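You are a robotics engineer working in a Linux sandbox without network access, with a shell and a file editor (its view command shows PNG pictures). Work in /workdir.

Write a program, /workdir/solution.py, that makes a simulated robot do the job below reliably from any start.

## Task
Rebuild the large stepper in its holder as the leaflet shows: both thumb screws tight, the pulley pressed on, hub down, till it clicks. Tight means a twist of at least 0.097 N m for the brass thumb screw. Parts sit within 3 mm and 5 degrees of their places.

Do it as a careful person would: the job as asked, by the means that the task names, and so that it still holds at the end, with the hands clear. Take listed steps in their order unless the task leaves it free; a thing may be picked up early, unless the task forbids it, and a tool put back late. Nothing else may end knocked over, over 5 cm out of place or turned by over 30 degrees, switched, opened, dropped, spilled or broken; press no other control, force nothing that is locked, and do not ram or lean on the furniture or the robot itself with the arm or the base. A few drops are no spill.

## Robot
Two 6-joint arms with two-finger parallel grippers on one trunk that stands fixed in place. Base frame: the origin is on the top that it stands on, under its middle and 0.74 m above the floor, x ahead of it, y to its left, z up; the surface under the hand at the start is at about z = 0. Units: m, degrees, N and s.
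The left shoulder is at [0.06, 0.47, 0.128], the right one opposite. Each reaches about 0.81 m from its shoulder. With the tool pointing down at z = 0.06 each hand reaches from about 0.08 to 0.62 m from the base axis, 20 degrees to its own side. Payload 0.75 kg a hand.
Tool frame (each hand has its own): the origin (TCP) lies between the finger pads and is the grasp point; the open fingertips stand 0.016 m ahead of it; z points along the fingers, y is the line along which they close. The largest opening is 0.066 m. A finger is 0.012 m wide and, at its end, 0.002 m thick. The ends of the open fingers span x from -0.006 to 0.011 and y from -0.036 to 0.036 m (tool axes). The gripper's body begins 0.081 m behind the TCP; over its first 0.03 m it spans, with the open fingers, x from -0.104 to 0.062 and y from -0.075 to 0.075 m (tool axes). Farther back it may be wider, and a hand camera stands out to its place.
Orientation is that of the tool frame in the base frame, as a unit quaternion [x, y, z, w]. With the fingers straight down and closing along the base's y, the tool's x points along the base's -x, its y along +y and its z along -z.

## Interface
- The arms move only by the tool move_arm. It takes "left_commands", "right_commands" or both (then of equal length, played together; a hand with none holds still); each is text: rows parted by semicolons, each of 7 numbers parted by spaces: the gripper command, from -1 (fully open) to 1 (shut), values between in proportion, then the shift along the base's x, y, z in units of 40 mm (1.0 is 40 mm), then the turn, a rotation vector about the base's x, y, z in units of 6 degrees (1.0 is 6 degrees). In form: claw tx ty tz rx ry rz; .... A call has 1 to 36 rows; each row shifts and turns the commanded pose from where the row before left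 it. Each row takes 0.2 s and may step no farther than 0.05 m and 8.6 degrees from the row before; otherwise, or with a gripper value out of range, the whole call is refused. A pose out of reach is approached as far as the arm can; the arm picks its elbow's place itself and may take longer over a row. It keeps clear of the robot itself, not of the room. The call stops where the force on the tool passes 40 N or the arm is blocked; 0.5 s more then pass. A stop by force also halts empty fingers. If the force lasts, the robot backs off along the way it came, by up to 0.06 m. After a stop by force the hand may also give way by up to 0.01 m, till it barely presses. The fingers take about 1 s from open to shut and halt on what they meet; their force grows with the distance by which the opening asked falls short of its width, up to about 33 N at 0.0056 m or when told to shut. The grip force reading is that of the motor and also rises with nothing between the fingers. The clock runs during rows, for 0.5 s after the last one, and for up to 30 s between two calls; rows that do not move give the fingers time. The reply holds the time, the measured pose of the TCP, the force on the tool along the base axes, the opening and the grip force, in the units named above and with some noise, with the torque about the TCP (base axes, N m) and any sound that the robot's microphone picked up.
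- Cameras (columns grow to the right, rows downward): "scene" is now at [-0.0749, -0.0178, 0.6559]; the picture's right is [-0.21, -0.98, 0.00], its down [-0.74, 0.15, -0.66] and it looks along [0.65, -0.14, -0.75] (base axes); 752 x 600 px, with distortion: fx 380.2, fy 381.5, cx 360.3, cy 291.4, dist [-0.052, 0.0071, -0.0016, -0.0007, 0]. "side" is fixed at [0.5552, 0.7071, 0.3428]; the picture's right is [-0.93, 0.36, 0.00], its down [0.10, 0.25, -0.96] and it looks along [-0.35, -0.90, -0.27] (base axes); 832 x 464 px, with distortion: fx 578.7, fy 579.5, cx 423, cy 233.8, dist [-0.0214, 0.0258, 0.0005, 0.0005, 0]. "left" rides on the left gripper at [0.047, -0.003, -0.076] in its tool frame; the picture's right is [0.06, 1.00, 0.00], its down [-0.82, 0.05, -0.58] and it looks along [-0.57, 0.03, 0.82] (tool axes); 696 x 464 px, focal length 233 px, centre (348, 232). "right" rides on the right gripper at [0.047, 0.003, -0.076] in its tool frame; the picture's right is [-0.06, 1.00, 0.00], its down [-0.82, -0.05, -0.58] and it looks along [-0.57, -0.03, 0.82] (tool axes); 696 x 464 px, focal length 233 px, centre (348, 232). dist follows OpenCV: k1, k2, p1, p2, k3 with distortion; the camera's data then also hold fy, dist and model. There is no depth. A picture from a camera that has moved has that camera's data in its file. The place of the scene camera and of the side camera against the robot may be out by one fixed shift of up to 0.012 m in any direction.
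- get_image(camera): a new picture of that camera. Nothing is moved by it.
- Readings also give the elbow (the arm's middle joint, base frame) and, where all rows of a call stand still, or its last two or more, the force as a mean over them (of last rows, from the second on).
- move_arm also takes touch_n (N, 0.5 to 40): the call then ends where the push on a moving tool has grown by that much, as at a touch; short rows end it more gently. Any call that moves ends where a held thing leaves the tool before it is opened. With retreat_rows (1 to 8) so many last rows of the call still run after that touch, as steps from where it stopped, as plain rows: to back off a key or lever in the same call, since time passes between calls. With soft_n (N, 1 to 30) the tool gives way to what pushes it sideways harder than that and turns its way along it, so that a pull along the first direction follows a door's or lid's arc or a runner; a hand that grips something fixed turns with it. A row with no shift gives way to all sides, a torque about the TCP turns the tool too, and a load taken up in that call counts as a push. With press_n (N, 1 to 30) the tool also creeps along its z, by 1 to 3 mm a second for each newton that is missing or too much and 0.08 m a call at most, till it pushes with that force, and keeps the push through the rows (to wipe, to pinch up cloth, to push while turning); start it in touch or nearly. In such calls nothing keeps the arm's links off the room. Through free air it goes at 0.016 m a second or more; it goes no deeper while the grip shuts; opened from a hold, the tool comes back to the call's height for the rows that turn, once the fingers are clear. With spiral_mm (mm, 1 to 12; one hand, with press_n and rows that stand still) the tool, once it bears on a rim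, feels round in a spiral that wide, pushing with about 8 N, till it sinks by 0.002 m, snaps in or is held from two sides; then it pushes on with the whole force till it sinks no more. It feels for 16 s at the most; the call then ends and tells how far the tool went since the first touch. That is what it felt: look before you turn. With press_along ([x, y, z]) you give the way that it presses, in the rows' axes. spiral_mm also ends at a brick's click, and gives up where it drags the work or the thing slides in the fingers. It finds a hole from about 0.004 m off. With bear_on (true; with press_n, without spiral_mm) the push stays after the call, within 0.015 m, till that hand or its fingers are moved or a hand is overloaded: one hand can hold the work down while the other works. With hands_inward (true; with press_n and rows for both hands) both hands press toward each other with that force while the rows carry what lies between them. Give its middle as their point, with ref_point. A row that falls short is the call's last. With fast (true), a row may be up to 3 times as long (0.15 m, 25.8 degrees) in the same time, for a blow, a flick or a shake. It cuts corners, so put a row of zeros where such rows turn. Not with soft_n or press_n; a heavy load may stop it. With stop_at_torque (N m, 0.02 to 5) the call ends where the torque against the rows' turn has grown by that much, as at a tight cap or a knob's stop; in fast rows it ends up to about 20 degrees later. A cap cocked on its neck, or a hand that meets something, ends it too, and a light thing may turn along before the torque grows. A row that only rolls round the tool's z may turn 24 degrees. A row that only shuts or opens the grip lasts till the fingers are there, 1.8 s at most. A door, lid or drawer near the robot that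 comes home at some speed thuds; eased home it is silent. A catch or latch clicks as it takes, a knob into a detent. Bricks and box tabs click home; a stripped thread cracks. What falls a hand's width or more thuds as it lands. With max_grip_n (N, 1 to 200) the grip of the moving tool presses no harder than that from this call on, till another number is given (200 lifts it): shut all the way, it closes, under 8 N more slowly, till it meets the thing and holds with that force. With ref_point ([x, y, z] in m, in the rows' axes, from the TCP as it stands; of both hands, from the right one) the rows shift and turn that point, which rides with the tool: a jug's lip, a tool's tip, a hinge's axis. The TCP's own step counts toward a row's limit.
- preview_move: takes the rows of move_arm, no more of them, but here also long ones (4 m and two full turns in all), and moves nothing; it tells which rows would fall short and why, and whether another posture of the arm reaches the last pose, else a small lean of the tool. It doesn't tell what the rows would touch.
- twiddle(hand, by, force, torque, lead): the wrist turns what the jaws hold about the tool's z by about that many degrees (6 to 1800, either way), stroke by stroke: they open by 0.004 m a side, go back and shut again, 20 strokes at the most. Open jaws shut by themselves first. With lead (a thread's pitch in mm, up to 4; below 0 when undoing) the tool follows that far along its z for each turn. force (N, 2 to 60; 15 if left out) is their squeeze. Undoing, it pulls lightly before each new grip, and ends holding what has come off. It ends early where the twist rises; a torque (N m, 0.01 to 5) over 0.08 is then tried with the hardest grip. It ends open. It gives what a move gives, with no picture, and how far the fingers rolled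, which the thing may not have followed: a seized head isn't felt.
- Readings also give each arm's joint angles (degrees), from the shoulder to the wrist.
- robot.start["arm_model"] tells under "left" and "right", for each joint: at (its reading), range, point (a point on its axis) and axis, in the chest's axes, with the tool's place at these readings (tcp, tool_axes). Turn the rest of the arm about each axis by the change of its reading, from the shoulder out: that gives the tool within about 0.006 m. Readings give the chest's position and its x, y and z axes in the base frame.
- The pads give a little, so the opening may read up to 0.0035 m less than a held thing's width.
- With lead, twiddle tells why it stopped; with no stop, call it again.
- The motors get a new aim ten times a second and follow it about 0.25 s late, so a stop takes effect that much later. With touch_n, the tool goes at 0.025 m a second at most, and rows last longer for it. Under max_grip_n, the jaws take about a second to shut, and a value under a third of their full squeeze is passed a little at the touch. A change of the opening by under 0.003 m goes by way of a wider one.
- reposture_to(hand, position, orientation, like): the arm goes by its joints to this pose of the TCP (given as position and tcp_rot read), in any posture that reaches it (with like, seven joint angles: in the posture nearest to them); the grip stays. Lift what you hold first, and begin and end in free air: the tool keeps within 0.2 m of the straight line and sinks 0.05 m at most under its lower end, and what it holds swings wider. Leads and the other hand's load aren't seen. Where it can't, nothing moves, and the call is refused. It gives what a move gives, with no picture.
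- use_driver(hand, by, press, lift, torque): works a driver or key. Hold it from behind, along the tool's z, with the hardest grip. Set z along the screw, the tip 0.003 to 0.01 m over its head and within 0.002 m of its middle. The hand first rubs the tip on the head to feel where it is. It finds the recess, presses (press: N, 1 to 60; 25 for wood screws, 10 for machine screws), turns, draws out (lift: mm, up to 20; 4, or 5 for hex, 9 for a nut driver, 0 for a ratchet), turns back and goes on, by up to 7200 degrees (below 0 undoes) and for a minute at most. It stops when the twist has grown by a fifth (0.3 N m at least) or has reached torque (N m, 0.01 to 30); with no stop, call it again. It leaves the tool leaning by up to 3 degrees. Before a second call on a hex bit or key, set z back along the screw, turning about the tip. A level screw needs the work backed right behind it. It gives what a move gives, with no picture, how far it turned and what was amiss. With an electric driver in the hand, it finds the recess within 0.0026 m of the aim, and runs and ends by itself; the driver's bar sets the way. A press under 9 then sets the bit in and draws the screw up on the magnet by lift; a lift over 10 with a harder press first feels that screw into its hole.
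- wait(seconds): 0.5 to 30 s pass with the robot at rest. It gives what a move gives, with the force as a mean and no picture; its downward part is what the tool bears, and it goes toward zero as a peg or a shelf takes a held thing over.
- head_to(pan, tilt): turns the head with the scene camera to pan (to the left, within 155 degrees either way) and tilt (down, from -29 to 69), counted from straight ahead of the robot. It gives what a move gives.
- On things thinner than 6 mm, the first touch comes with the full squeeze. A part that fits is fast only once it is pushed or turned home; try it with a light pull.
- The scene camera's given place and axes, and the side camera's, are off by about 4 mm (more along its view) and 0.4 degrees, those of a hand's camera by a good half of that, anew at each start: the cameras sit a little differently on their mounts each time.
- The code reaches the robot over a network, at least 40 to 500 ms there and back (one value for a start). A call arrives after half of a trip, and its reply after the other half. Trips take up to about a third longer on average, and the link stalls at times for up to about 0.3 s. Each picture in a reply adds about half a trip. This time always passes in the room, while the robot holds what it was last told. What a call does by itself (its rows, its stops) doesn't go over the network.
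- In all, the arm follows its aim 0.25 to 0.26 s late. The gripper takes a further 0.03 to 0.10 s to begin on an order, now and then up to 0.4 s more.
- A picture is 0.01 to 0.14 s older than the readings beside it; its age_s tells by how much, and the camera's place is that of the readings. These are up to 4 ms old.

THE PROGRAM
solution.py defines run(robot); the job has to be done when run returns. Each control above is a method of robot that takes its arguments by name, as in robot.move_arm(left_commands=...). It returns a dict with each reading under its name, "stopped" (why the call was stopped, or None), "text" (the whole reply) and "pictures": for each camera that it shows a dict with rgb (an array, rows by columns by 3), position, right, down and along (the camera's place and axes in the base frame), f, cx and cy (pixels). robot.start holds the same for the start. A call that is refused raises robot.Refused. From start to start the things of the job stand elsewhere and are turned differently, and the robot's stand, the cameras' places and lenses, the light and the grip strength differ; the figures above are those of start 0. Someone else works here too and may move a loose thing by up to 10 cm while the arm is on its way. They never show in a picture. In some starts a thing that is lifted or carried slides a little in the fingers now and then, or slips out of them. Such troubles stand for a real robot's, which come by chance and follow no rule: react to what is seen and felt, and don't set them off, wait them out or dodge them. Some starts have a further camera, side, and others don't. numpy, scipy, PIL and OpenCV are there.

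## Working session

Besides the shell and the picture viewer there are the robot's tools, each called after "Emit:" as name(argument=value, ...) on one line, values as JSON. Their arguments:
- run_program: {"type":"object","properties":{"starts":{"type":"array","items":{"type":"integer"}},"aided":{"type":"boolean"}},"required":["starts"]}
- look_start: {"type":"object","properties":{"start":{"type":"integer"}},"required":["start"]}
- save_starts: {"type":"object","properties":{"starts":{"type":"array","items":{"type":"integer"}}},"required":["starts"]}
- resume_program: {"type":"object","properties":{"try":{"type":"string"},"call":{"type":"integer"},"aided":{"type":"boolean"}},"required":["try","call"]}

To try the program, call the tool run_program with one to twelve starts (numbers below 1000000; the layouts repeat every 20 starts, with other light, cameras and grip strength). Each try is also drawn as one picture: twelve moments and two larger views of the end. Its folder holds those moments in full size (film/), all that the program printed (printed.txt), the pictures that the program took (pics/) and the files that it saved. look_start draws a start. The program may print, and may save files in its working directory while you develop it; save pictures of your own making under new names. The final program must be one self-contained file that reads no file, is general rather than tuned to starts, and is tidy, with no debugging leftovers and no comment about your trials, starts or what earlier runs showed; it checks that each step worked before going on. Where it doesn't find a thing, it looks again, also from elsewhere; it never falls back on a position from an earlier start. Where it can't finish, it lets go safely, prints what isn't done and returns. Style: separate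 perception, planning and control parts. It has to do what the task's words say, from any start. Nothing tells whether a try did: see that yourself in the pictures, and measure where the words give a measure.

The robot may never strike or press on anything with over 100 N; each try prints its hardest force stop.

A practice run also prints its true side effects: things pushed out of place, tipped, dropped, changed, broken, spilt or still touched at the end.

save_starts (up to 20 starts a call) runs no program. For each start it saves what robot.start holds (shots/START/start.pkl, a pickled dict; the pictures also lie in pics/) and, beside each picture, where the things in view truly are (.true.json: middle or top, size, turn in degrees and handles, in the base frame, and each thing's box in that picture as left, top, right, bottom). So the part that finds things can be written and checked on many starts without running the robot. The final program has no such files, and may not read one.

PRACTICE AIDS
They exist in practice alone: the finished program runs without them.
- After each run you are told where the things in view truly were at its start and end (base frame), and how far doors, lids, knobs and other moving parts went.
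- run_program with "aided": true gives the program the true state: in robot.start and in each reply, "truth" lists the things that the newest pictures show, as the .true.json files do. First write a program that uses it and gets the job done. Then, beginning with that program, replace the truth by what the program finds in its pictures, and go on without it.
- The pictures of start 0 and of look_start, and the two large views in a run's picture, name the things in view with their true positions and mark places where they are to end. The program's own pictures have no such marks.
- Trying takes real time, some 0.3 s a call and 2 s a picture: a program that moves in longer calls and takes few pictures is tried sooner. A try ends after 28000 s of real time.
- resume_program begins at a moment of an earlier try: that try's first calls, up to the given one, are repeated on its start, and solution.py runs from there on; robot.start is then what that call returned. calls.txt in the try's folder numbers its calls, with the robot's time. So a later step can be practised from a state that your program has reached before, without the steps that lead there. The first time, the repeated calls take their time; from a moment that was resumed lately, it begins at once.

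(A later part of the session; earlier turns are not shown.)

```bash
cd /workdir; python3 -c "
import json,pickle,glob
for s in range(20):
    d=pickle.load(open(f'shots/{s}/start.pkl','rb'))
    print('== start',s,{c:(p['rgb'].shape[:2],round(p['f'])) for c,p in d['pictures'].items()}, d['left_position'],d['right_position'],d['head pan, tilt'], d['arm_model']['left']['point'][0])
    seen={}
    for f in glob.glob(f'shots/{s}/pics/*.true.json'):
        for t in json.load(open(f))['things']:
            seen[(t['name'],tuple(t.get('centre',t.get('top',[]))))]=t
    for k,t in sorted(seen.items()):
        if 'size' not in t: print('   ??',t); continue
        print('   ',t['name'][-11:].ljust(11),*t['centre'],'|',t['yaw'],t['tilt'],*t['foot_top_z'], {a:b for a,b in t.items() if a not in ('name','centre','size','yaw','tilt','foot_top_z','box')} or '')
"
```

```text
== start 0 {'scene': ((600, 752), 380), 'right': ((464, 696), 233), 'left': ((464, 696), 233), 'side': ((464, 832), 579)} [0.3105, 0.1703, 0.2652] [0.2738, -0.0882, 0.2737] [-11.8, 48.7] [0.06, 0.47, -0.048]
    belt pulley 0.273 -0.02 0.009 | -55.0 0 0.0 0.019 
    thumb screw 0.363 -0.192 0.049 | -87.0 0 0.009 0.088 
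    thumb screw 0.423 -0.189 0.049 | -87.0 0 0.009 0.088 
    ont end cap 0.302 0.048 0.01 | -6.0 0 0.0 0.02 
    per leaflet 0.63 0.05 0.133 | -90.0 0 0.0 0.265 
    parts board 0.355 -0.14 0.022 | -87.0 0 0.0 0.043 
    parts board 0.392 0.224 0.005 | -77.0 0 0.0 0.009 
    otor holder 0.42 0.038 0.009 | -176.0 0 0.0 0.017 
    ear end cap 0.293 0.219 0.018 | -18.0 0 0.009 0.028 
    othed rotor 0.314 -0.292 0.016 | 3.0 90 -0.006 0.038 
    ound stator 0.415 0.257 0.029 | 68.0 0 0.009 0.049 
== start 1 {'scene': ((600, 752), 419), 'right': ((464, 696), 233), 'left': ((464, 696), 233), 'side': ((464, 832), 604)} [0.3379, 0.0981, 0.2107] [0.3112, -0.1652, 0.2405] [9.2, 50.1] [0.06, 0.47, -0.048]
    belt pulley 0.418 0.088 0.009 | -172.0 0 0.0 0.019 
    thumb screw 0.34 -0.204 0.049 | -97.0 0 0.009 0.088 
    thumb screw 0.4 -0.211 0.049 | -97.0 0 0.009 0.088 
    ont end cap 0.255 -0.222 0.019 | -155.0 0 0.009 0.029 
    per leaflet 0.63 0.05 0.133 | -90.0 0 0.0 0.265 
    parts board 0.341 -0.152 0.022 | -97.0 0 0.0 0.043 
    parts board 0.37 0.246 0.005 | -99.0 0 0.0 0.009 
    otor holder 0.312 0.061 0.009 | 86.0 0 0.0 0.017 
    ear end cap 0.437 0.262 0.018 | -108.0 0 0.009 0.028 
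    othed rotor 0.487 0.031 0.043 | -172.0 0 0.0 0.085 
    ound stator 0.444 0.177 0.029 | 173.0 0 0.009 0.049 
== start 2 {'scene': ((600, 752), 368), 'right': ((464, 696), 233), 'left': ((464, 696), 233), 'side': ((464, 832), 604)} [0.3634, 0.2059, 0.2122] [0.2748, -0.0851, 0.2621] [-1.7, 54.5] [0.06, 0.47, -0.048]
    belt pulley 0.36 -0.116 0.018 | 53.0 0 0.009 0.028 
    thumb screw 0.36 -0.182 0.049 | -90.0 0 0.009 0.088 
    thumb screw 0.42 -0.182 0.049 | -90.0 0 0.009 0.088 
    ont end cap 0.263 -0.081 0.019 | -80.0 0 0.009 0.029 
    per leaflet 0.591 -0.03 0.133 | -95.0 0 0.0 0.265 
    parts board 0.355 -0.13 0.022 | -90.0 0 0.0 0.043 
    parts board 0.355 0.23 0.005 | -90.0 0 0.0 0.009 
    otor holder 0.278 0.045 0.009 | 160.0 0 0.0 0.017 
   ?? {'name': 'orange t-shirt', 'centre': [0.353, 0.592, 0.048], 'corners': [[0.268, 0.693, 0.006], [0.29, 0.517, 0.065], [0.443, 0.521, 0.007], [0.418, 0.74, 0.011]], 'top_z': 0.148, 'own_corners': [[0.447, 0.601, 0.008], [0.343, 0.573, 0.006], [0.434, 0.721, 0.016], [0.422, 0.533, 0.005]], 'lies_open': 0.12, 'neck': [0.243, 0.625, 0.009], 'box': [587, 65, 696, 237]}
    ear end cap 0.476 0.255 0.015 | 92.0 13 -0.002 0.031 
    othed rotor 0.259 -0.166 0.052 | 153.0 0 0.009 0.094 
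    ound stator 0.196 0.273 0.02 | -12.0 0 0.0 0.04 
== start 3 {'scene': ((600, 752), 411), 'right': ((464, 696), 233), 'left': ((464, 696), 233), 'side': ((464, 832), 604)} [0.3412, 0.0868, 0.209] [0.3348, -0.2507, 0.2754] [1.8, 59.4] [0.06, 0.47, -0.048]
    belt pulley 0.482 0.082 0.009 | -35.0 0 0.0 0.019 
    thumb screw 0.34 -0.211 0.049 | -94.0 0 0.009 0.088 
    thumb screw 0.4 -0.215 0.049 | -94.0 0 0.009 0.088 
    ont end cap 0.517 -0.25 0.01 | -132.0 0 0.0 0.02 
    per leaflet 0.63 0.05 0.133 | -90.0 0 0.0 0.265 
    parts board 0.339 -0.159 0.022 | -94.0 0 0.0 0.043 
    parts board 0.355 0.23 0.005 | -90.0 0 0.0 0.009 
    otor holder 0.377 0.053 0.009 | -91.0 0 0.0 0.017 
    ear end cap 0.318 0.315 0.018 | 111.0 0 0.009 0.028 
    othed rotor 0.379 0.164 0.052 | -94.0 0 0.009 0.094 
    ound stator 0.141 0.109 0.02 | 94.0 0 0.0 0.04 
== start 4 {'scene': ((600, 752), 340), 'right': ((464, 696), 233), 'left': ((464, 696), 233), 'side': ((464, 832), 604)} [0.323, 0.1432, 0.2111] [0.3284, -0.1259, 0.2099] [5.9, 56.3] [0.06, 0.47, -0.048]
    belt pulley 0.24 -0.019 0.009 | -149.0 0 0.0 0.019 
    thumb screw 0.385 -0.191 0.049 | -101.0 0 0.009 0.088 
    thumb screw 0.444 -0.202 0.049 | -101.0 0 0.009 0.088 
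    ont end cap 0.305 -0.093 0.019 | -67.0 0 0.009 0.029 
    per leaflet 0.625 0.025 0.133 | -90.0 0 0.0 0.265 
    parts board 0.353 0.239 0.005 | -94.0 0 0.0 0.009 
    parts board 0.39 -0.139 0.022 | -101.0 0 0.0 0.043 
    otor holder 0.377 0.051 0.009 | -95.0 0 0.0 0.017 
    ear end cap 0.267 0.093 0.009 | -175.0 0 0.0 0.019 
    othed rotor 0.306 0.242 0.052 | -176.0 0 0.009 0.094 
    ound stator 0.436 0.324 0.028 | -47.0 13 0.0 0.057 
== start 5 {'scene': ((600, 752), 422), 'right': ((464, 696), 233), 'left': ((464, 696), 233), 'side': ((464, 832), 604)} [0.3496, 0.0435, 0.2098] [0.4183, -0.3702, 0.2555] [-3.9, 55.9] [0.06, 0.47, -0.048]
    belt pulley 0.312 -0.267 0.018 | 72.0 0 0.009 0.028 
    thumb screw 0.377 -0.295 0.049 | -87.0 0 0.009 0.088 
    thumb screw 0.437 -0.292 0.049 | -87.0 0 0.009 0.088 
    ont end cap 0.168 -0.209 0.01 | -136.0 0 0.0 0.02 
    per leaflet 0.625 -0.019 0.133 | -90.0 0 0.0 0.265 
    parts board 0.353 0.131 0.005 | -86.0 0 0.0 0.009 
    parts board 0.37 -0.244 0.022 | -87.0 0 0.0 0.043 
    otor holder 0.406 -0.058 0.009 | -94.0 0 0.0 0.017 
    ear end cap 0.242 0.056 0.016 | 125.0 11 0.0 0.033 
    othed rotor 0.177 -0.025 0.043 | 122.0 0 0.0 0.085 
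    ound stator 0.381 0.207 0.029 | 118.0 0 0.009 0.049 
== start 6 {'scene': ((600, 752), 386), 'right': ((464, 696), 233), 'left': ((464, 696), 233), 'side': ((464, 832), 604)} [0.3425, 0.0832, 0.21] [0.3358, -0.2484, 0.2407] [-0.8, 61.4] [0.06, 0.47, -0.048]
    belt pulley 0.231 -0.288 0.009 | -71.0 0 0.0 0.019 
    thumb screw 0.365 -0.305 0.049 | -91.0 0 0.009 0.088 
    thumb screw 0.425 -0.306 0.049 | -91.0 0 0.009 0.088 
    ont end cap 0.154 -0.244 0.01 | 123.0 0 0.0 0.02 
    per leaflet 0.612 -0.103 0.133 | -89.0 0 0.0 0.265 
    parts board 0.338 0.144 0.005 | -90.0 0 0.0 0.009 
    parts board 0.361 -0.253 0.022 | -91.0 0 0.0 0.043 
    otor holder 0.419 -0.038 0.009 | -4.0 0 0.0 0.017 
   ?? {'name': 'orange t-shirt', 'centre': [0.353, 0.493, 0.048], 'corners': [[0.268, 0.594, 0.006], [0.289, 0.417, 0.065], [0.443, 0.421, 0.007], [0.417, 0.64, 0.011]], 'top_z': 0.148, 'own_corners': [[0.447, 0.501, 0.008], [0.342, 0.473, 0.006], [0.433, 0.622, 0.016], [0.422, 0.433, 0.005]], 'lies_open': 0.12, 'neck': [0.242, 0.525, 0.009], 'box': [593, 102, 696, 245]}
    ear end cap 0.267 0.201 0.018 | -117.0 0 0.009 0.028 
    othed rotor 0.223 -0.025 0.043 | -42.0 0 0.0 0.085 
    ound stator 0.435 0.147 0.029 | 107.0 0 0.009 0.049 
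== start 7 {'scene': ((600, 752), 420), 'right': ((464, 696), 233), 'left': ((464, 696), 233), 'side': ((464, 832), 604)} [0.3297, 0.124, 0.2114] [0.3313, -0.1179, 0.2111] [-3.0, 59.1] [0.06, 0.47, -0.048]
    belt pulley 0.238 -0.208 0.009 | 123.0 0 0.0 0.019 
    thumb screw 0.385 -0.21 0.049 | -94.0 0 0.009 0.088 
    thumb screw 0.444 -0.215 0.049 | -94.0 0 0.009 0.088 
    ont end cap 0.205 -0.136 0.01 | 99.0 0 0.0 0.02 
    per leaflet 0.623 0.034 0.133 | -91.0 0 0.0 0.265 
    parts board 0.349 0.241 0.005 | -99.0 0 0.0 0.009 
    parts board 0.383 -0.158 0.022 | -94.0 0 0.0 0.043 
    otor holder 0.44 0.049 0.009 | 80.0 0 0.0 0.017 
    ear end cap 0.268 0.235 0.018 | 133.0 0 0.009 0.028 
    othed rotor 0.261 0.085 0.043 | 3.0 0 0.0 0.085 
    ound stator 0.459 0.206 0.027 | -34.0 13 0.0 0.055 
== start 8 {'scene': ((600, 752), 404), 'right': ((464, 696), 233), 'left': ((464, 696), 233), 'side': ((464, 832), 601)} [0.3342, 0.1113, 0.2102] [0.3278, -0.1278, 0.2335] [-8.9, 51.8] [0.06, 0.47, -0.048]
    belt pulley 0.449 -0.099 0.018 | -133.0 0 0.009 0.028 
    thumb screw 0.36 -0.182 0.049 | -90.0 0 0.009 0.088 
    thumb screw 0.42 -0.182 0.049 | -90.0 0 0.009 0.088 
    ont end cap 0.473 -0.285 0.01 | 56.0 0 0.0 0.02 
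    per leaflet 0.619 0.091 0.133 | -94.0 0 0.0 0.265 
    parts board 0.34 0.225 0.005 | -82.0 0 0.0 0.009 
    parts board 0.355 -0.13 0.022 | -90.0 0 0.0 0.043 
    otor holder 0.392 0.042 0.009 | -86.0 0 0.0 0.017 
    ear end cap 0.228 0.01 0.009 | -179.0 0 0.0 0.019 
    othed rotor 0.324 -0.257 0.043 | 86.0 0 0.0 0.085 
    ound stator 0.422 0.256 0.029 | -114.0 0 0.009 0.049 
== start 9 {'scene': ((600, 752), 326), 'right': ((464, 696), 233), 'left': ((464, 696), 233), 'side': ((464, 832), 604)} [0.3407, 0.088, 0.2101] [0.3698, -0.1928, 0.2117] [5.2, 61.7] [0.06, 0.47, -0.048]
    belt pulley 0.275 0.175 0.018 | -177.0 0 0.009 0.028 
    thumb screw 0.36 -0.182 0.049 | -90.0 0 0.009 0.088 
    thumb screw 0.42 -0.182 0.049 | -90.0 0 0.009 0.088 
    ont end cap 0.463 -0.304 0.01 | -126.0 0 0.0 0.02 
    per leaflet 0.579 0.071 0.133 | -91.0 0 0.0 0.265 
    parts board 0.341 0.256 0.005 | -82.0 0 0.0 0.009 
    parts board 0.355 -0.13 0.022 | -90.0 0 0.0 0.043 
    otor holder 0.36 0.046 0.009 | 23.0 0 0.0 0.017 
    ear end cap 0.4 0.325 0.018 | -174.0 0 0.009 0.028 
    othed rotor 0.236 -0.153 0.043 | -173.0 0 0.0 0.085 
    ound stator 0.209 0.09 0.02 | -95.0 0 0.0 0.04 
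== start 10 {'scene': ((600, 752), 402), 'right': ((464, 696), 233), 'left': ((464, 696), 233), 'side': ((464, 832), 572)} [0.2939, 0.1971, 0.2797] [0.2773, -0.0754, 0.2549] [5.2, 51.5] [0.06, 0.47, -0.048]
    belt pulley 0.383 -0.278 0.009 | -173.0 0 0.0 0.019 
    thumb screw 0.36 -0.187 0.049 | -87.0 0 0.009 0.088 
    thumb screw 0.42 -0.183 0.049 | -87.0 0 0.009 0.088 
    ont end cap 0.468 0.064 0.01 | 84.0 0 0.0 0.02 
    per leaflet 0.627 0.049 0.133 | -88.0 0 0.0 0.265 
    parts board 0.351 0.256 0.005 | -78.0 0 0.0 0.009 
    parts board 0.353 -0.135 0.022 | -87.0 0 0.0 0.043 
    otor holder 0.269 0.03 0.009 | 2.0 0 0.0 0.017 
    ear end cap 0.199 0.195 0.009 | -149.0 0 0.0 0.019 
    othed rotor 0.179 -0.156 0.016 | -90.0 90 -0.003 0.036 
    ound stator 0.433 0.326 0.029 | 154.0 0 0.009 0.049 
== start 11 {'scene': ((600, 752), 403), 'right': ((464, 696), 233), 'left': ((464, 696), 233), 'side': ((464, 832), 604)} [0.3488, 0.0502, 0.2101] [0.3946, -0.4702, 0.2036] [-0.2, 68.8] [0.06, 0.47, -0.048]
    belt pulley 0.42 -0.216 0.009 | -65.0 0 0.0 0.019 
    thumb screw 0.294 -0.253 0.049 | -88.0 0 0.009 0.088 
    thumb screw 0.354 -0.252 0.049 | -88.0 0 0.009 0.088 
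    ont end cap 0.2 -0.225 0.019 | -102.0 0 0.009 0.029 
    per leaflet 0.568 0.028 0.133 | -87.0 0 0.0 0.265 
    parts board 0.287 -0.202 0.022 | -88.0 0 0.0 0.043 
    parts board 0.3 0.183 0.005 | -90.0 0 0.0 0.009 
    otor holder 0.36 -0.013 0.009 | -88.0 0 0.0 0.017 
    ear end cap 0.186 -0.052 0.009 | 84.0 0 0.0 0.019 
    othed rotor 0.367 0.058 0.023 | 21.0 76 -0.009 0.055 
    ound stator 0.176 0.044 0.02 | -149.0 0 0.0 0.04 
== start 12 {'scene': ((600, 752), 382), 'right': ((464, 696), 233), 'left': ((464, 696), 233), 'side': ((464, 832), 604)} [0.3775, 0.1775, 0.2099] [0.3273, -0.1281, 0.2103] [-6.5, 62.5] [0.06, 0.47, -0.048]
    belt pulley 0.273 0.06 0.009 | 160.0 0 0.0 0.019 
    thumb screw 0.359 -0.186 0.049 | -95.0 0 0.009 0.088 
    thumb screw 0.419 -0.191 0.049 | -95.0 0 0.009 0.088 
    ont end cap 0.243 -0.195 0.017 | 35.0 15 -0.003 0.036 
    per leaflet 0.63 0.05 0.133 | -90.0 0 0.0 0.265 
    parts board 0.359 -0.134 0.022 | -95.0 0 0.0 0.043 
    parts board 0.404 0.23 0.005 | -93.0 0 0.0 0.009 
    otor holder 0.373 0.05 0.009 | -89.0 0 0.0 0.017 
   ?? {'name': 'orange t-shirt', 'centre': [0.353, 0.592, 0.048], 'corners': [[0.268, 0.693, 0.006], [0.29, 0.517, 0.065], [0.443, 0.521, 0.007], [0.418, 0.74, 0.011]], 'top_z': 0.148, 'own_corners': [[0.447, 0.601, 0.008], [0.343, 0.573, 0.006], [0.434, 0.721, 0.016], [0.422, 0.533, 0.005]], 'lies_open': 0.12, 'neck': [0.243, 0.625, 0.009], 'box': [621, 136, 696, 246]}
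    ear end cap 0.369 0.178 0.018 | -96.0 0 0.009 0.028 
    othed rotor 0.491 0.06 0.043 | -116.0 0 0.0 0.085 
    ound stator 0.454 0.26 0.029 | -100.0 0 0.009 0.049 
== start 13 {'scene': ((600, 752), 431), 'right': ((464, 696), 233), 'left': ((464, 696), 233), 'side': ((464, 832), 604)} [0.3339, 0.114, 0.2111] [0.2704, -0.098, 0.2668] [-2.5, 59.5] [0.06, 0.47, -0.048]
    belt pulley 0.141 0.083 0.009 | 26.0 0 0.0 0.019 
    thumb screw 0.36 -0.182 0.049 | -90.0 0 0.009 0.088 
    thumb screw 0.42 -0.182 0.049 | -90.0 0 0.009 0.088 
    ont end cap 0.394 -0.274 0.01 | -42.0 0 0.0 0.02 
    per leaflet 0.63 0.05 0.133 | -90.0 0 0.0 0.265 
    parts board 0.337 0.225 0.005 | -92.0 0 0.0 0.009 
    parts board 0.355 -0.13 0.022 | -90.0 0 0.0 0.043 
    otor holder 0.308 0.058 0.009 | -175.0 0 0.0 0.017 
    ear end cap 0.379 0.172 0.018 | -105.0 0 0.009 0.028 
    othed rotor 0.492 0.213 0.043 | -121.0 0 0.0 0.085 
    ound stator 0.43 0.308 0.027 | -6.0 11 0.0 0.053 
== start 14 {'scene': ((600, 752), 330), 'right': ((464, 696), 233), 'left': ((464, 696), 233), 'side': ((464, 832), 604)} [0.3238, 0.1415, 0.256] [0.3959, -0.4693, 0.249] [-12.6, 56.5] [0.06, 0.47, -0.048]
    belt pulley 0.271 -0.219 0.018 | 132.0 0 0.009 0.028 
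    thumb screw 0.306 -0.185 0.049 | -85.0 0 0.009 0.088 
    thumb screw 0.366 -0.18 0.049 | -85.0 0 0.009 0.088 
    ont end cap 0.141 0.011 0.01 | -3.0 0 0.0 0.02 
    per leaflet 0.577 0.057 0.133 | -88.0 0 0.0 0.265 
    parts board 0.297 -0.134 0.022 | -85.0 0 0.0 0.043 
    parts board 0.318 0.24 0.005 | -95.0 0 0.0 0.009 
    otor holder 0.34 0.045 0.009 | -94.0 0 0.0 0.017 
    ear end cap 0.225 0.244 0.018 | -113.0 0 0.009 0.028 
    othed rotor 0.369 -0.063 0.052 | -51.0 0 0.009 0.094 
    ound stator 0.376 0.176 0.029 | -173.0 0 0.009 0.049 
== start 15 {'scene': ((600, 752), 372), 'right': ((464, 696), 233), 'left': ((464, 696), 233), 'side': ((464, 832), 555)} [0.3294, 0.1264, 0.2109] [0.3944, -0.4693, 0.2025] [8.6, 66.6] [0.06, 0.47, -0.048]
    belt pulley 0.216 0.137 0.009 | 163.0 0 0.0 0.019 
    thumb screw 0.326 -0.2 0.049 | -78.0 0 0.009 0.088 
    thumb screw 0.384 -0.187 0.049 | -78.0 0 0.009 0.088 
    ont end cap 0.409 0.047 0.01 | 134.0 0 0.0 0.02 
    per leaflet 0.58 0.05 0.133 | -90.0 0 0.0 0.265 
    parts board 0.309 -0.151 0.022 | -78.0 0 0.0 0.043 
    parts board 0.313 0.23 0.005 | -97.0 0 0.0 0.009 
    otor holder 0.228 0.035 0.009 | 12.0 0 0.0 0.017 
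    ear end cap 0.351 0.317 0.017 | 152.0 14 -0.002 0.036 
    othed rotor 0.244 -0.158 0.052 | 96.0 0 0.009 0.094 
    ound stator 0.383 0.161 0.029 | -59.0 0 0.009 0.049 
== start 16 {'scene': ((600, 752), 388), 'right': ((464, 696), 233), 'left': ((464, 696), 233), 'side': ((464, 832), 598)} [0.3763, 0.1796, 0.2108] [0.3305, -0.1195, 0.2119] [-4.5, 51.2] [0.06, 0.47, -0.048]
    belt pulley 0.499 0.063 0.009 | 172.0 0 0.0 0.019 
    thumb screw 0.36 -0.182 0.049 | -90.0 0 0.009 0.088 
    thumb screw 0.42 -0.182 0.049 | -90.0 0 0.009 0.088 
    ont end cap 0.19 0.075 0.01 | -136.0 0 0.0 0.02 
    per leaflet 0.625 0.017 0.133 | -90.0 0 0.0 0.265 
    parts board 0.355 -0.13 0.022 | -90.0 0 0.0 0.043 
    parts board 0.363 0.231 0.005 | -87.0 0 0.0 0.009 
    otor holder 0.403 0.047 0.009 | -105.0 0 0.0 0.017 
   ?? {'name': 'orange t-shirt', 'centre': [0.353, 0.592, 0.048], 'corners': [[0.268, 0.693, 0.006], [0.29, 0.517, 0.065], [0.443, 0.521, 0.007], [0.418, 0.74, 0.011]], 'top_z': 0.148, 'own_corners': [[0.447, 0.601, 0.008], [0.343, 0.573, 0.006], [0.434, 0.721, 0.016], [0.422, 0.533, 0.005]], 'lies_open': 0.12, 'neck': [0.243, 0.625, 0.009], 'box': [647, 134, 696, 209]}
    ear end cap 0.278 0.248 0.018 | 91.0 0 0.009 0.028 
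    othed rotor 0.412 -0.288 0.043 | -85.0 0 0.0 0.085 
    ound stator 0.277 0.093 0.02 | -93.0 0 0.0 0.04 
== start 17 {'scene': ((600, 752), 404), 'right': ((464, 696), 233), 'left': ((464, 696), 233), 'side': ((464, 832), 604)} [0.3097, 0.1718, 0.2867] [0.3336, -0.1116, 0.2374] [9.7, 53.3] [0.06, 0.47, -0.048]
    belt pulley 0.241 -0.287 0.009 | -160.0 0 0.0 0.019 
    thumb screw 0.36 -0.182 0.049 | -90.0 0 0.009 0.088 
    thumb screw 0.42 -0.182 0.049 | -90.0 0 0.009 0.088 
    ont end cap 0.224 0.109 0.01 | 94.0 0 0.0 0.02 
    per leaflet 0.632 0.041 0.133 | -90.0 0 0.0 0.265 
    parts board 0.355 -0.13 0.022 | -90.0 0 0.0 0.043 
    parts board 0.384 0.235 0.005 | -84.0 0 0.0 0.009 
    otor holder 0.447 0.048 0.009 | -102.0 0 0.0 0.017 
    ear end cap 0.171 0.258 0.009 | 175.0 0 0.0 0.019 
    othed rotor 0.299 0.063 0.043 | 6.0 0 0.0 0.085 
    ound stator 0.415 0.289 0.029 | 52.0 0 0.009 0.049 
== start 18 {'scene': ((600, 752), 404), 'right': ((464, 696), 233), 'left': ((464, 696), 233), 'side': ((464, 832), 604)} [0.3371, 0.1018, 0.2106] [0.3221, -0.1432, 0.2432] [-0.5, 58.4] [0.06, 0.47, -0.048]
    belt pulley 0.197 -0.21 0.009 | -149.0 0 0.0 0.019 
    thumb screw 0.369 -0.194 0.049 | -91.0 0 0.009 0.088 
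    thumb screw 0.429 -0.196 0.049 | -91.0 0 0.009 0.088 
    ont end cap 0.164 -0.092 0.01 | 29.0 0 0.0 0.02 
    per leaflet 0.59 -0.001 0.133 | -90.0 0 0.0 0.265 
    parts board 0.36 0.255 0.005 | -97.0 0 0.0 0.009 
    parts board 0.365 -0.142 0.022 | -91.0 0 0.0 0.043 
    otor holder 0.339 0.034 0.009 | -176.0 0 0.0 0.017 
    ear end cap 0.472 0.287 0.018 | -80.0 14 0.0 0.036 
    othed rotor 0.332 0.177 0.052 | 4.0 0 0.009 0.094 
    ound stator 0.428 0.178 0.029 | 93.0 0 0.009 0.049 
== start 19 {'scene': ((600, 752), 404), 'right': ((464, 696), 233), 'left': ((464, 696), 233), 'side': ((464, 832), 604)} [0.3354, 0.1083, 0.2106] [0.3161, -0.1573, 0.2594] [2.1, 62.2] [0.06, 0.47, -0.048]
    belt pulley 0.335 -0.048 0.018 | 18.0 0 0.009 0.028 
    thumb screw 0.36 -0.182 0.049 | -90.0 0 0.009 0.088 
    thumb screw 0.42 -0.182 0.049 | -90.0 0 0.009 0.088 
    ont end cap 0.179 -0.243 0.01 | 61.0 0 0.0 0.02 
    per leaflet 0.605 0.073 0.133 | -90.0 0 0.0 0.265 
    parts board 0.344 0.234 0.005 | -82.0 0 0.0 0.009 
    parts board 0.355 -0.13 0.022 | -90.0 0 0.0 0.043 
    otor holder 0.324 0.049 0.009 | 0.0 0 0.0 0.017 
    ear end cap 0.24 0.158 0.016 | -169.0 14 0.0 0.033 
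    othed rotor 0.494 -0.288 0.016 | 21.0 90 -0.006 0.038 
    ound stator 0.35 0.202 0.029 | -142.0 0 0.009 0.049 
```

View /workdir/v/scenes0.png

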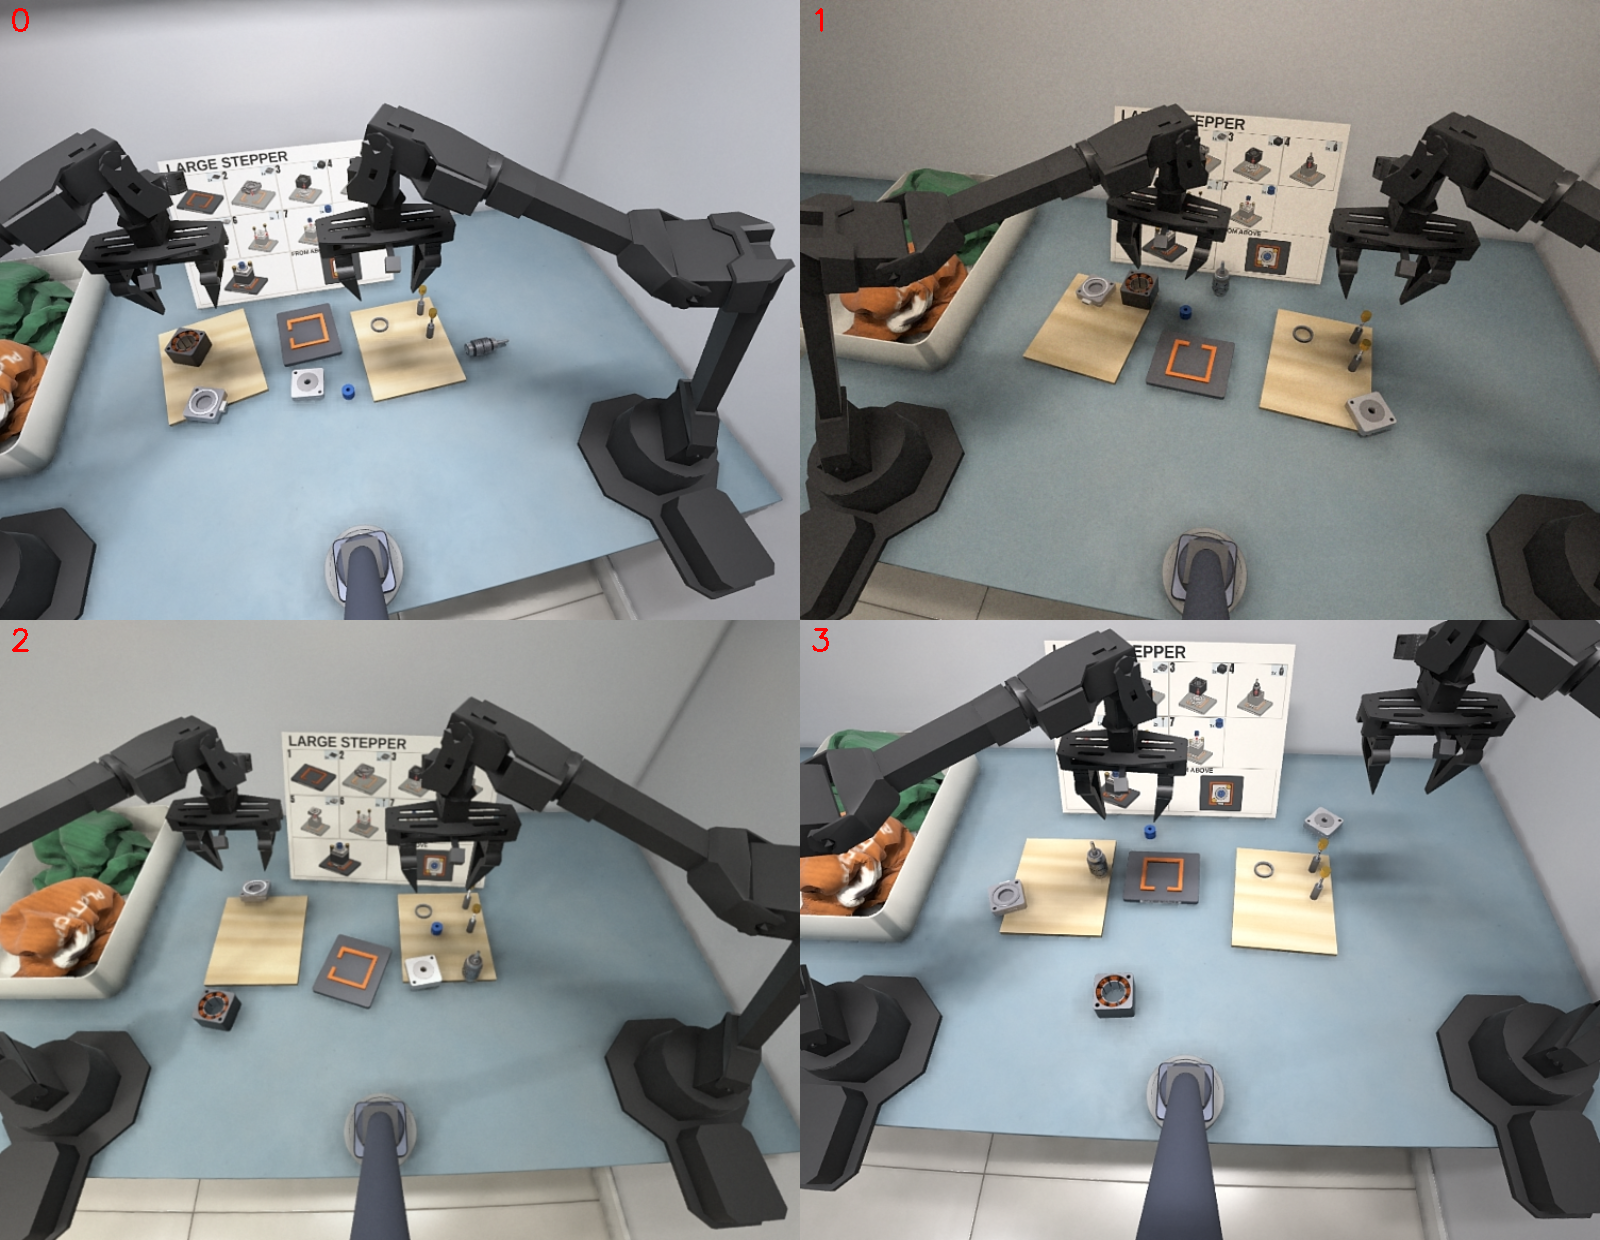

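```bash
cd /workdir; python3 -c "
import cv2,numpy as np
im=cv2.imread('shots/0/pics/000_left.png')[240:464,120:440][::-1,::-1]
cv2.imwrite('v/a.png',cv2.resize(im,None,fx=4,fy=4,interpolation=cv2.INTER_CUBIC))
ims=[]
for s in range(4,20):
    im=cv2.imread(f'shots/{s}/pics/000_scene.png')[120:480,100:660]; cv2.putText(im,str(s),(10,30),0,1,(0,0,255),2); ims.append(im)
cv2.imwrite('v/b.png',np.vstack([np.hstack(ims[i*4:i*4+4]) for i in range(4)]))
"
```

```text
(no output)
```

View /workdir/v/a.png

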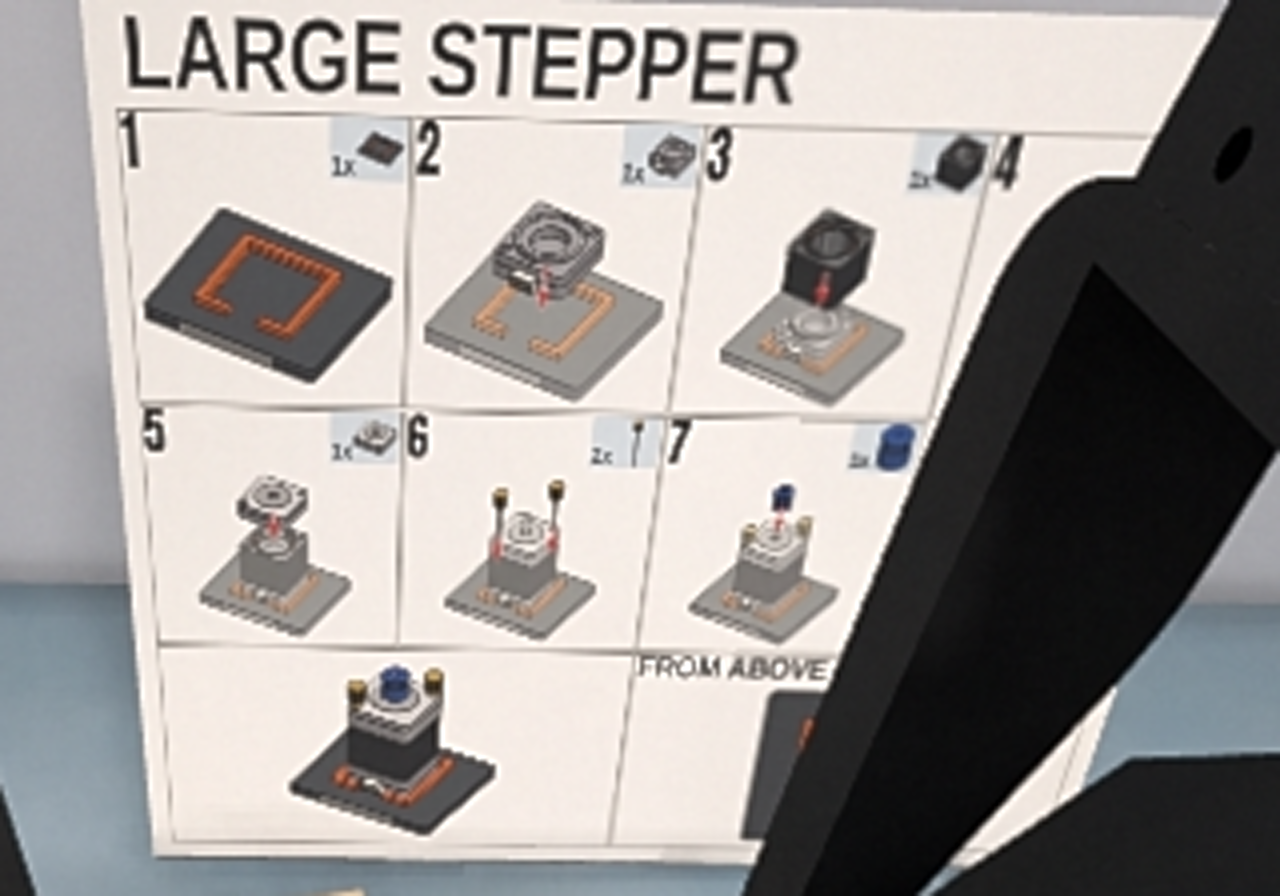

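View /workdir/v/b.png

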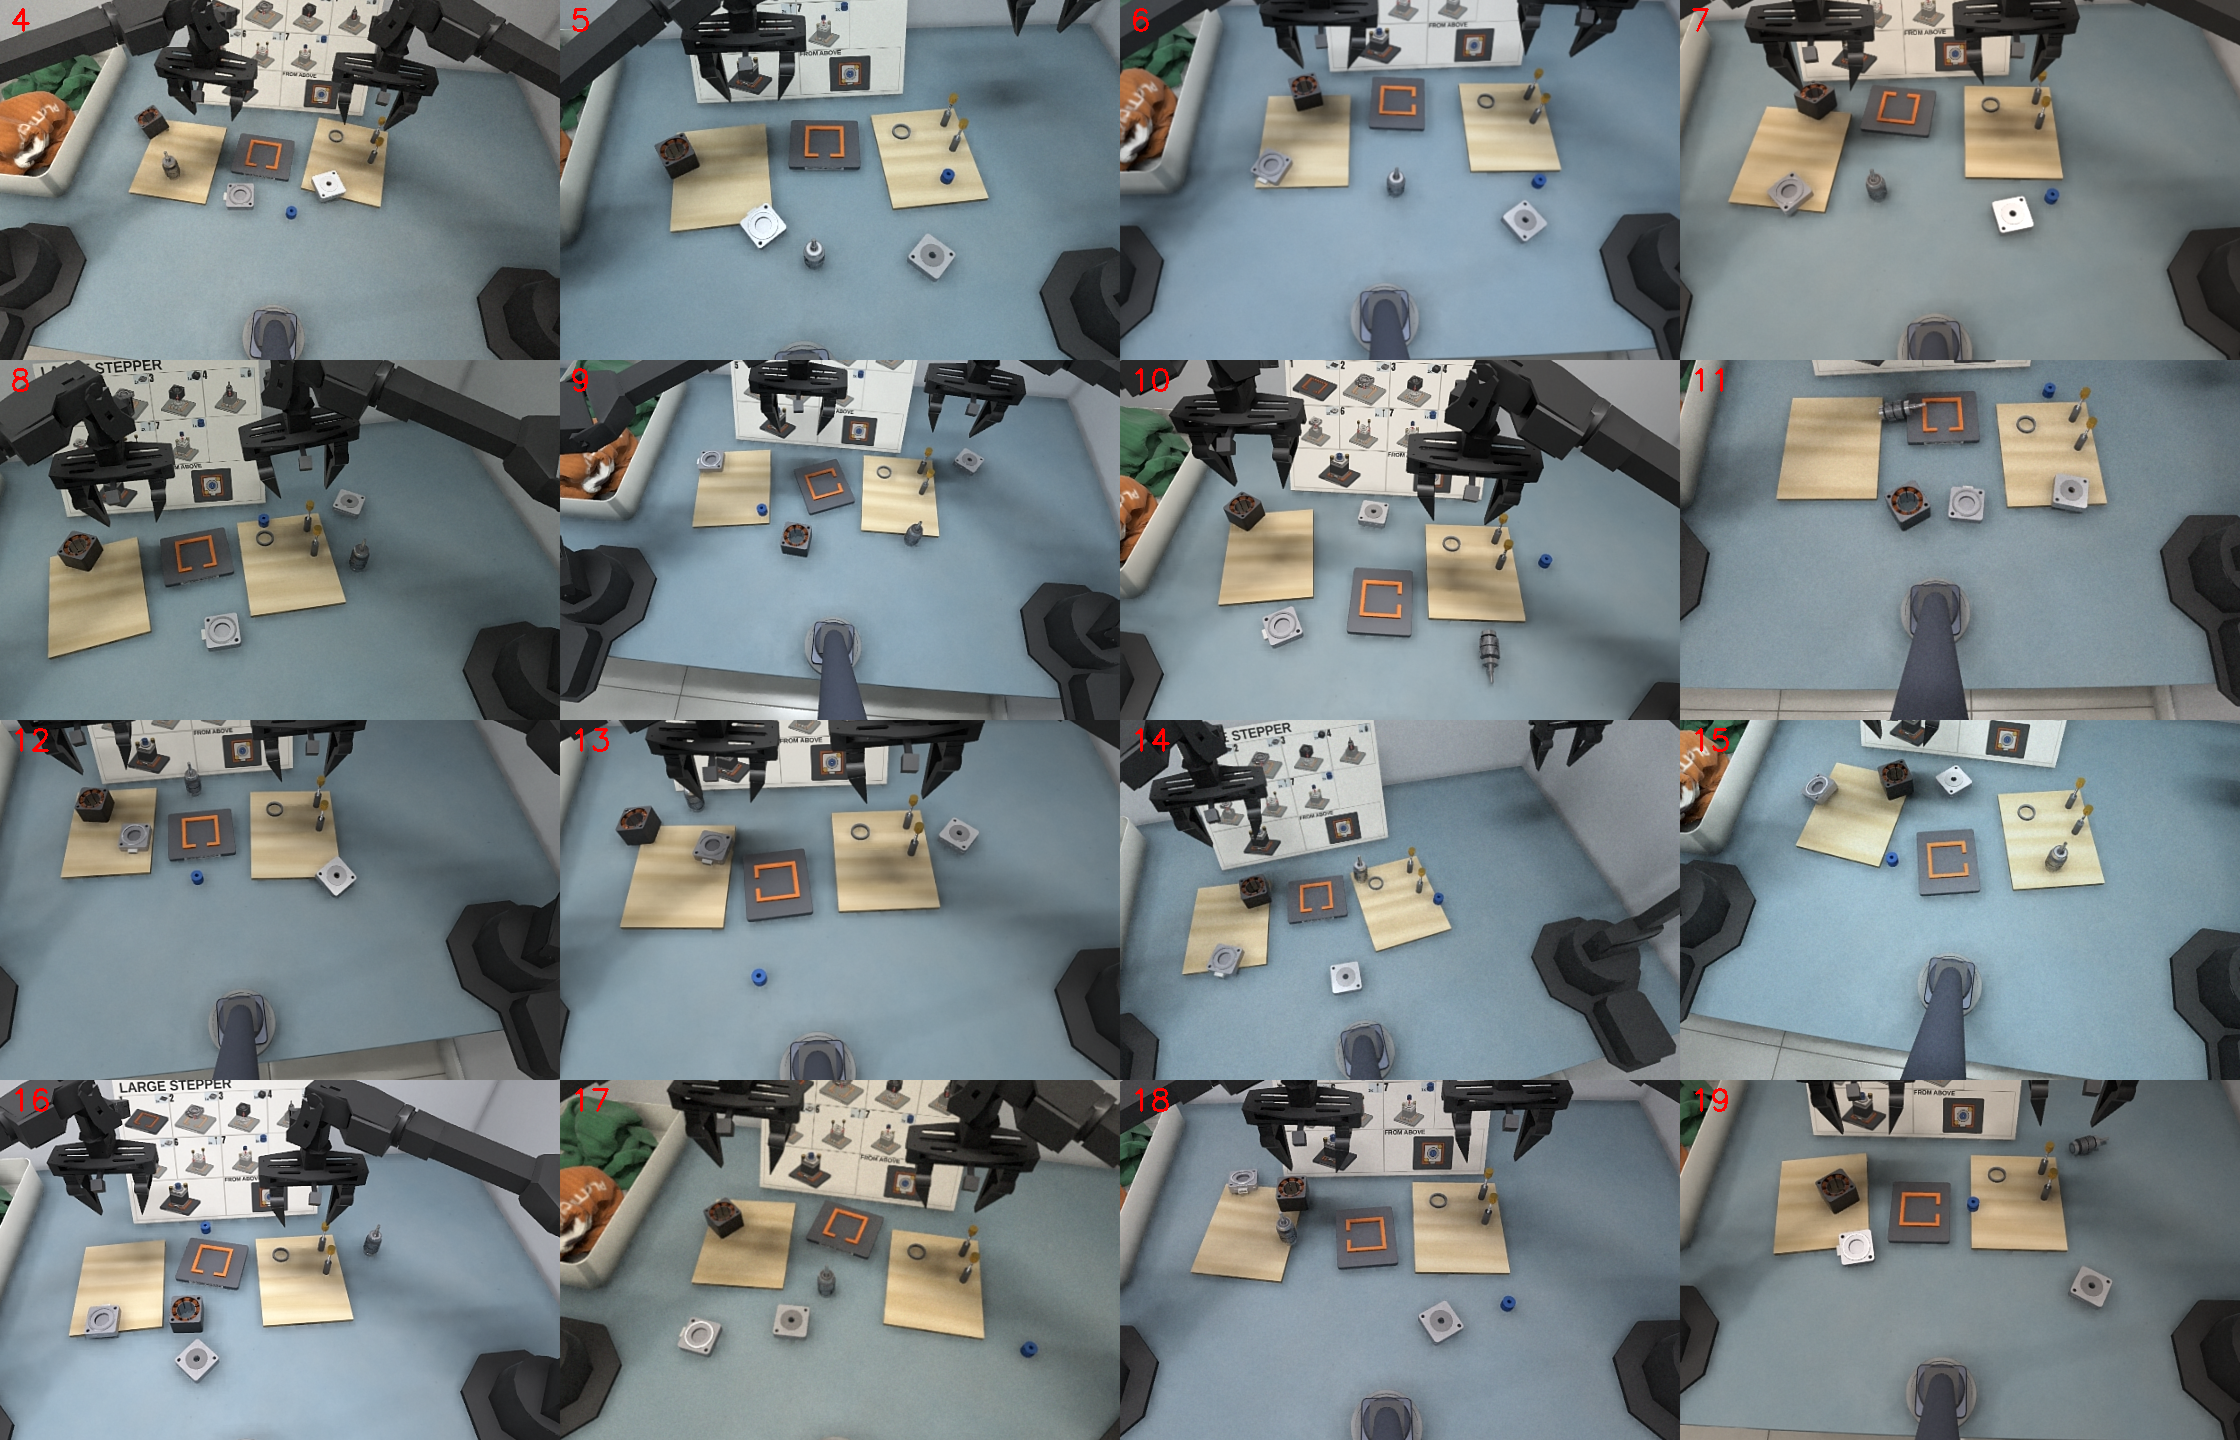

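```bash
cd /workdir; cat > solution.py <<'EOF'
import numpy as np, pickle, time, os, sys
from scipy.spatial.transform import Rotation as Rot
def rows_between(p0,R0,p1,R1,grip,step=0.035,ang=7.5):
    d=np.array(p1)-p0; w=(R1*R0.inv()).as_rotvec(degrees=True)
    n=int(max(1,np.ceil(np.linalg.norm(d)/step),np.ceil(np.linalg.norm(w)/ang)))
    return ["%.3f %.5f %.5f %.5f %.5f %.5f %.5f"%(grip,*(d/n/0.04),*(w/n/6))]*n
def down(yaw=0,tilt=0):
    return Rot.from_euler('z',yaw,degrees=True)*Rot.from_euler('y',180-tilt,degrees=True)
def run(robot):
    print(os.getcwd(), sys.version, os.listdir('.'), dir(robot))
    s=robot.start
    print(s.keys()); print(s.get('truth'))
    cmd={h:[np.array(s[h+'_position']),Rot.from_quat(s[h+'_tcp_rot'])] for h in('left','right')}
    log=[]
    def go(h,p,R,grip=-1):
        rows=rows_between(*cmd[h],p,R,grip)
        t=time.time()
        r=robot.move_arm(**{h+'_commands':';'.join(rows)})
        cmd[h]=[np.array(p,float),R]
        e=np.array(r[h+'_position'])-p
        print(h,p,'err',np.round(e*1000,1),np.round((Rot.from_quat(r[h+'_tcp_rot'])*R.inv()).as_rotvec(degrees=True),1),r['stopped'],list(r['pictures']),r['t'],round(time.time()-t,2),r[h+'_contact_force'])
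        log.append(r)
        return r
    def pic(c):
        t=time.time(); r=robot.get_image(camera=c); log.append(r); print('pic',round(time.time()-t,2),r.get('t')); return r
    r=go('right',[0.2,-0.3,0.25],down(0)); print(r['text']); print(r.keys())
    r=go('left',[0.40,0.05,0.22],down(0,20))
    r=pic('left'); print(r['text']); print(r.keys()); print(r.get('truth'))
    r=go('left',[0.47,0.05,0.19],down(0,20)); pic('left')
    r=go('left',[0.42,0.04,0.08],down(0,0)); pic('left')
    r=go('left',[0.42,0.04,0.08],down(0,0))
    r=go('left',[0.42,0.04,0.08],down(0,0))
    for i in range(8): r=go('left',[0.419-0.001*i,0.04,0.08],down(0,0))
    for i in range(8): r=go('left',[0.413+0.001*i,0.04,0.08],down(0,0))
    r=go('left',[0.30,0.048,0.07],down(0,0)); pic('left')
    r=go('left',[0.273,-0.02,0.06],down(0,0)); pic('left')
    r=go('left',[0.293,0.219,0.08],down(0,0)); pic('left')
    r=go('left',[0.415,0.257,0.10],down(0,0)); pic('left')
    r=go('right',[0.314,-0.292,0.08],down(0,0)); pic('right')
    r=go('right',[0.33,-0.19,0.13],down(0,0)); pic('right')
    print(robot.preview_move(right_commands='-1 3 6 0 0 0 0')['text'])
    for r in log:
        for p in r['pictures'].values(): p.pop('rgb')
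    pickle.dump(log,open('log.pkl','wb'))
EOF
```

```text
(no output)
```

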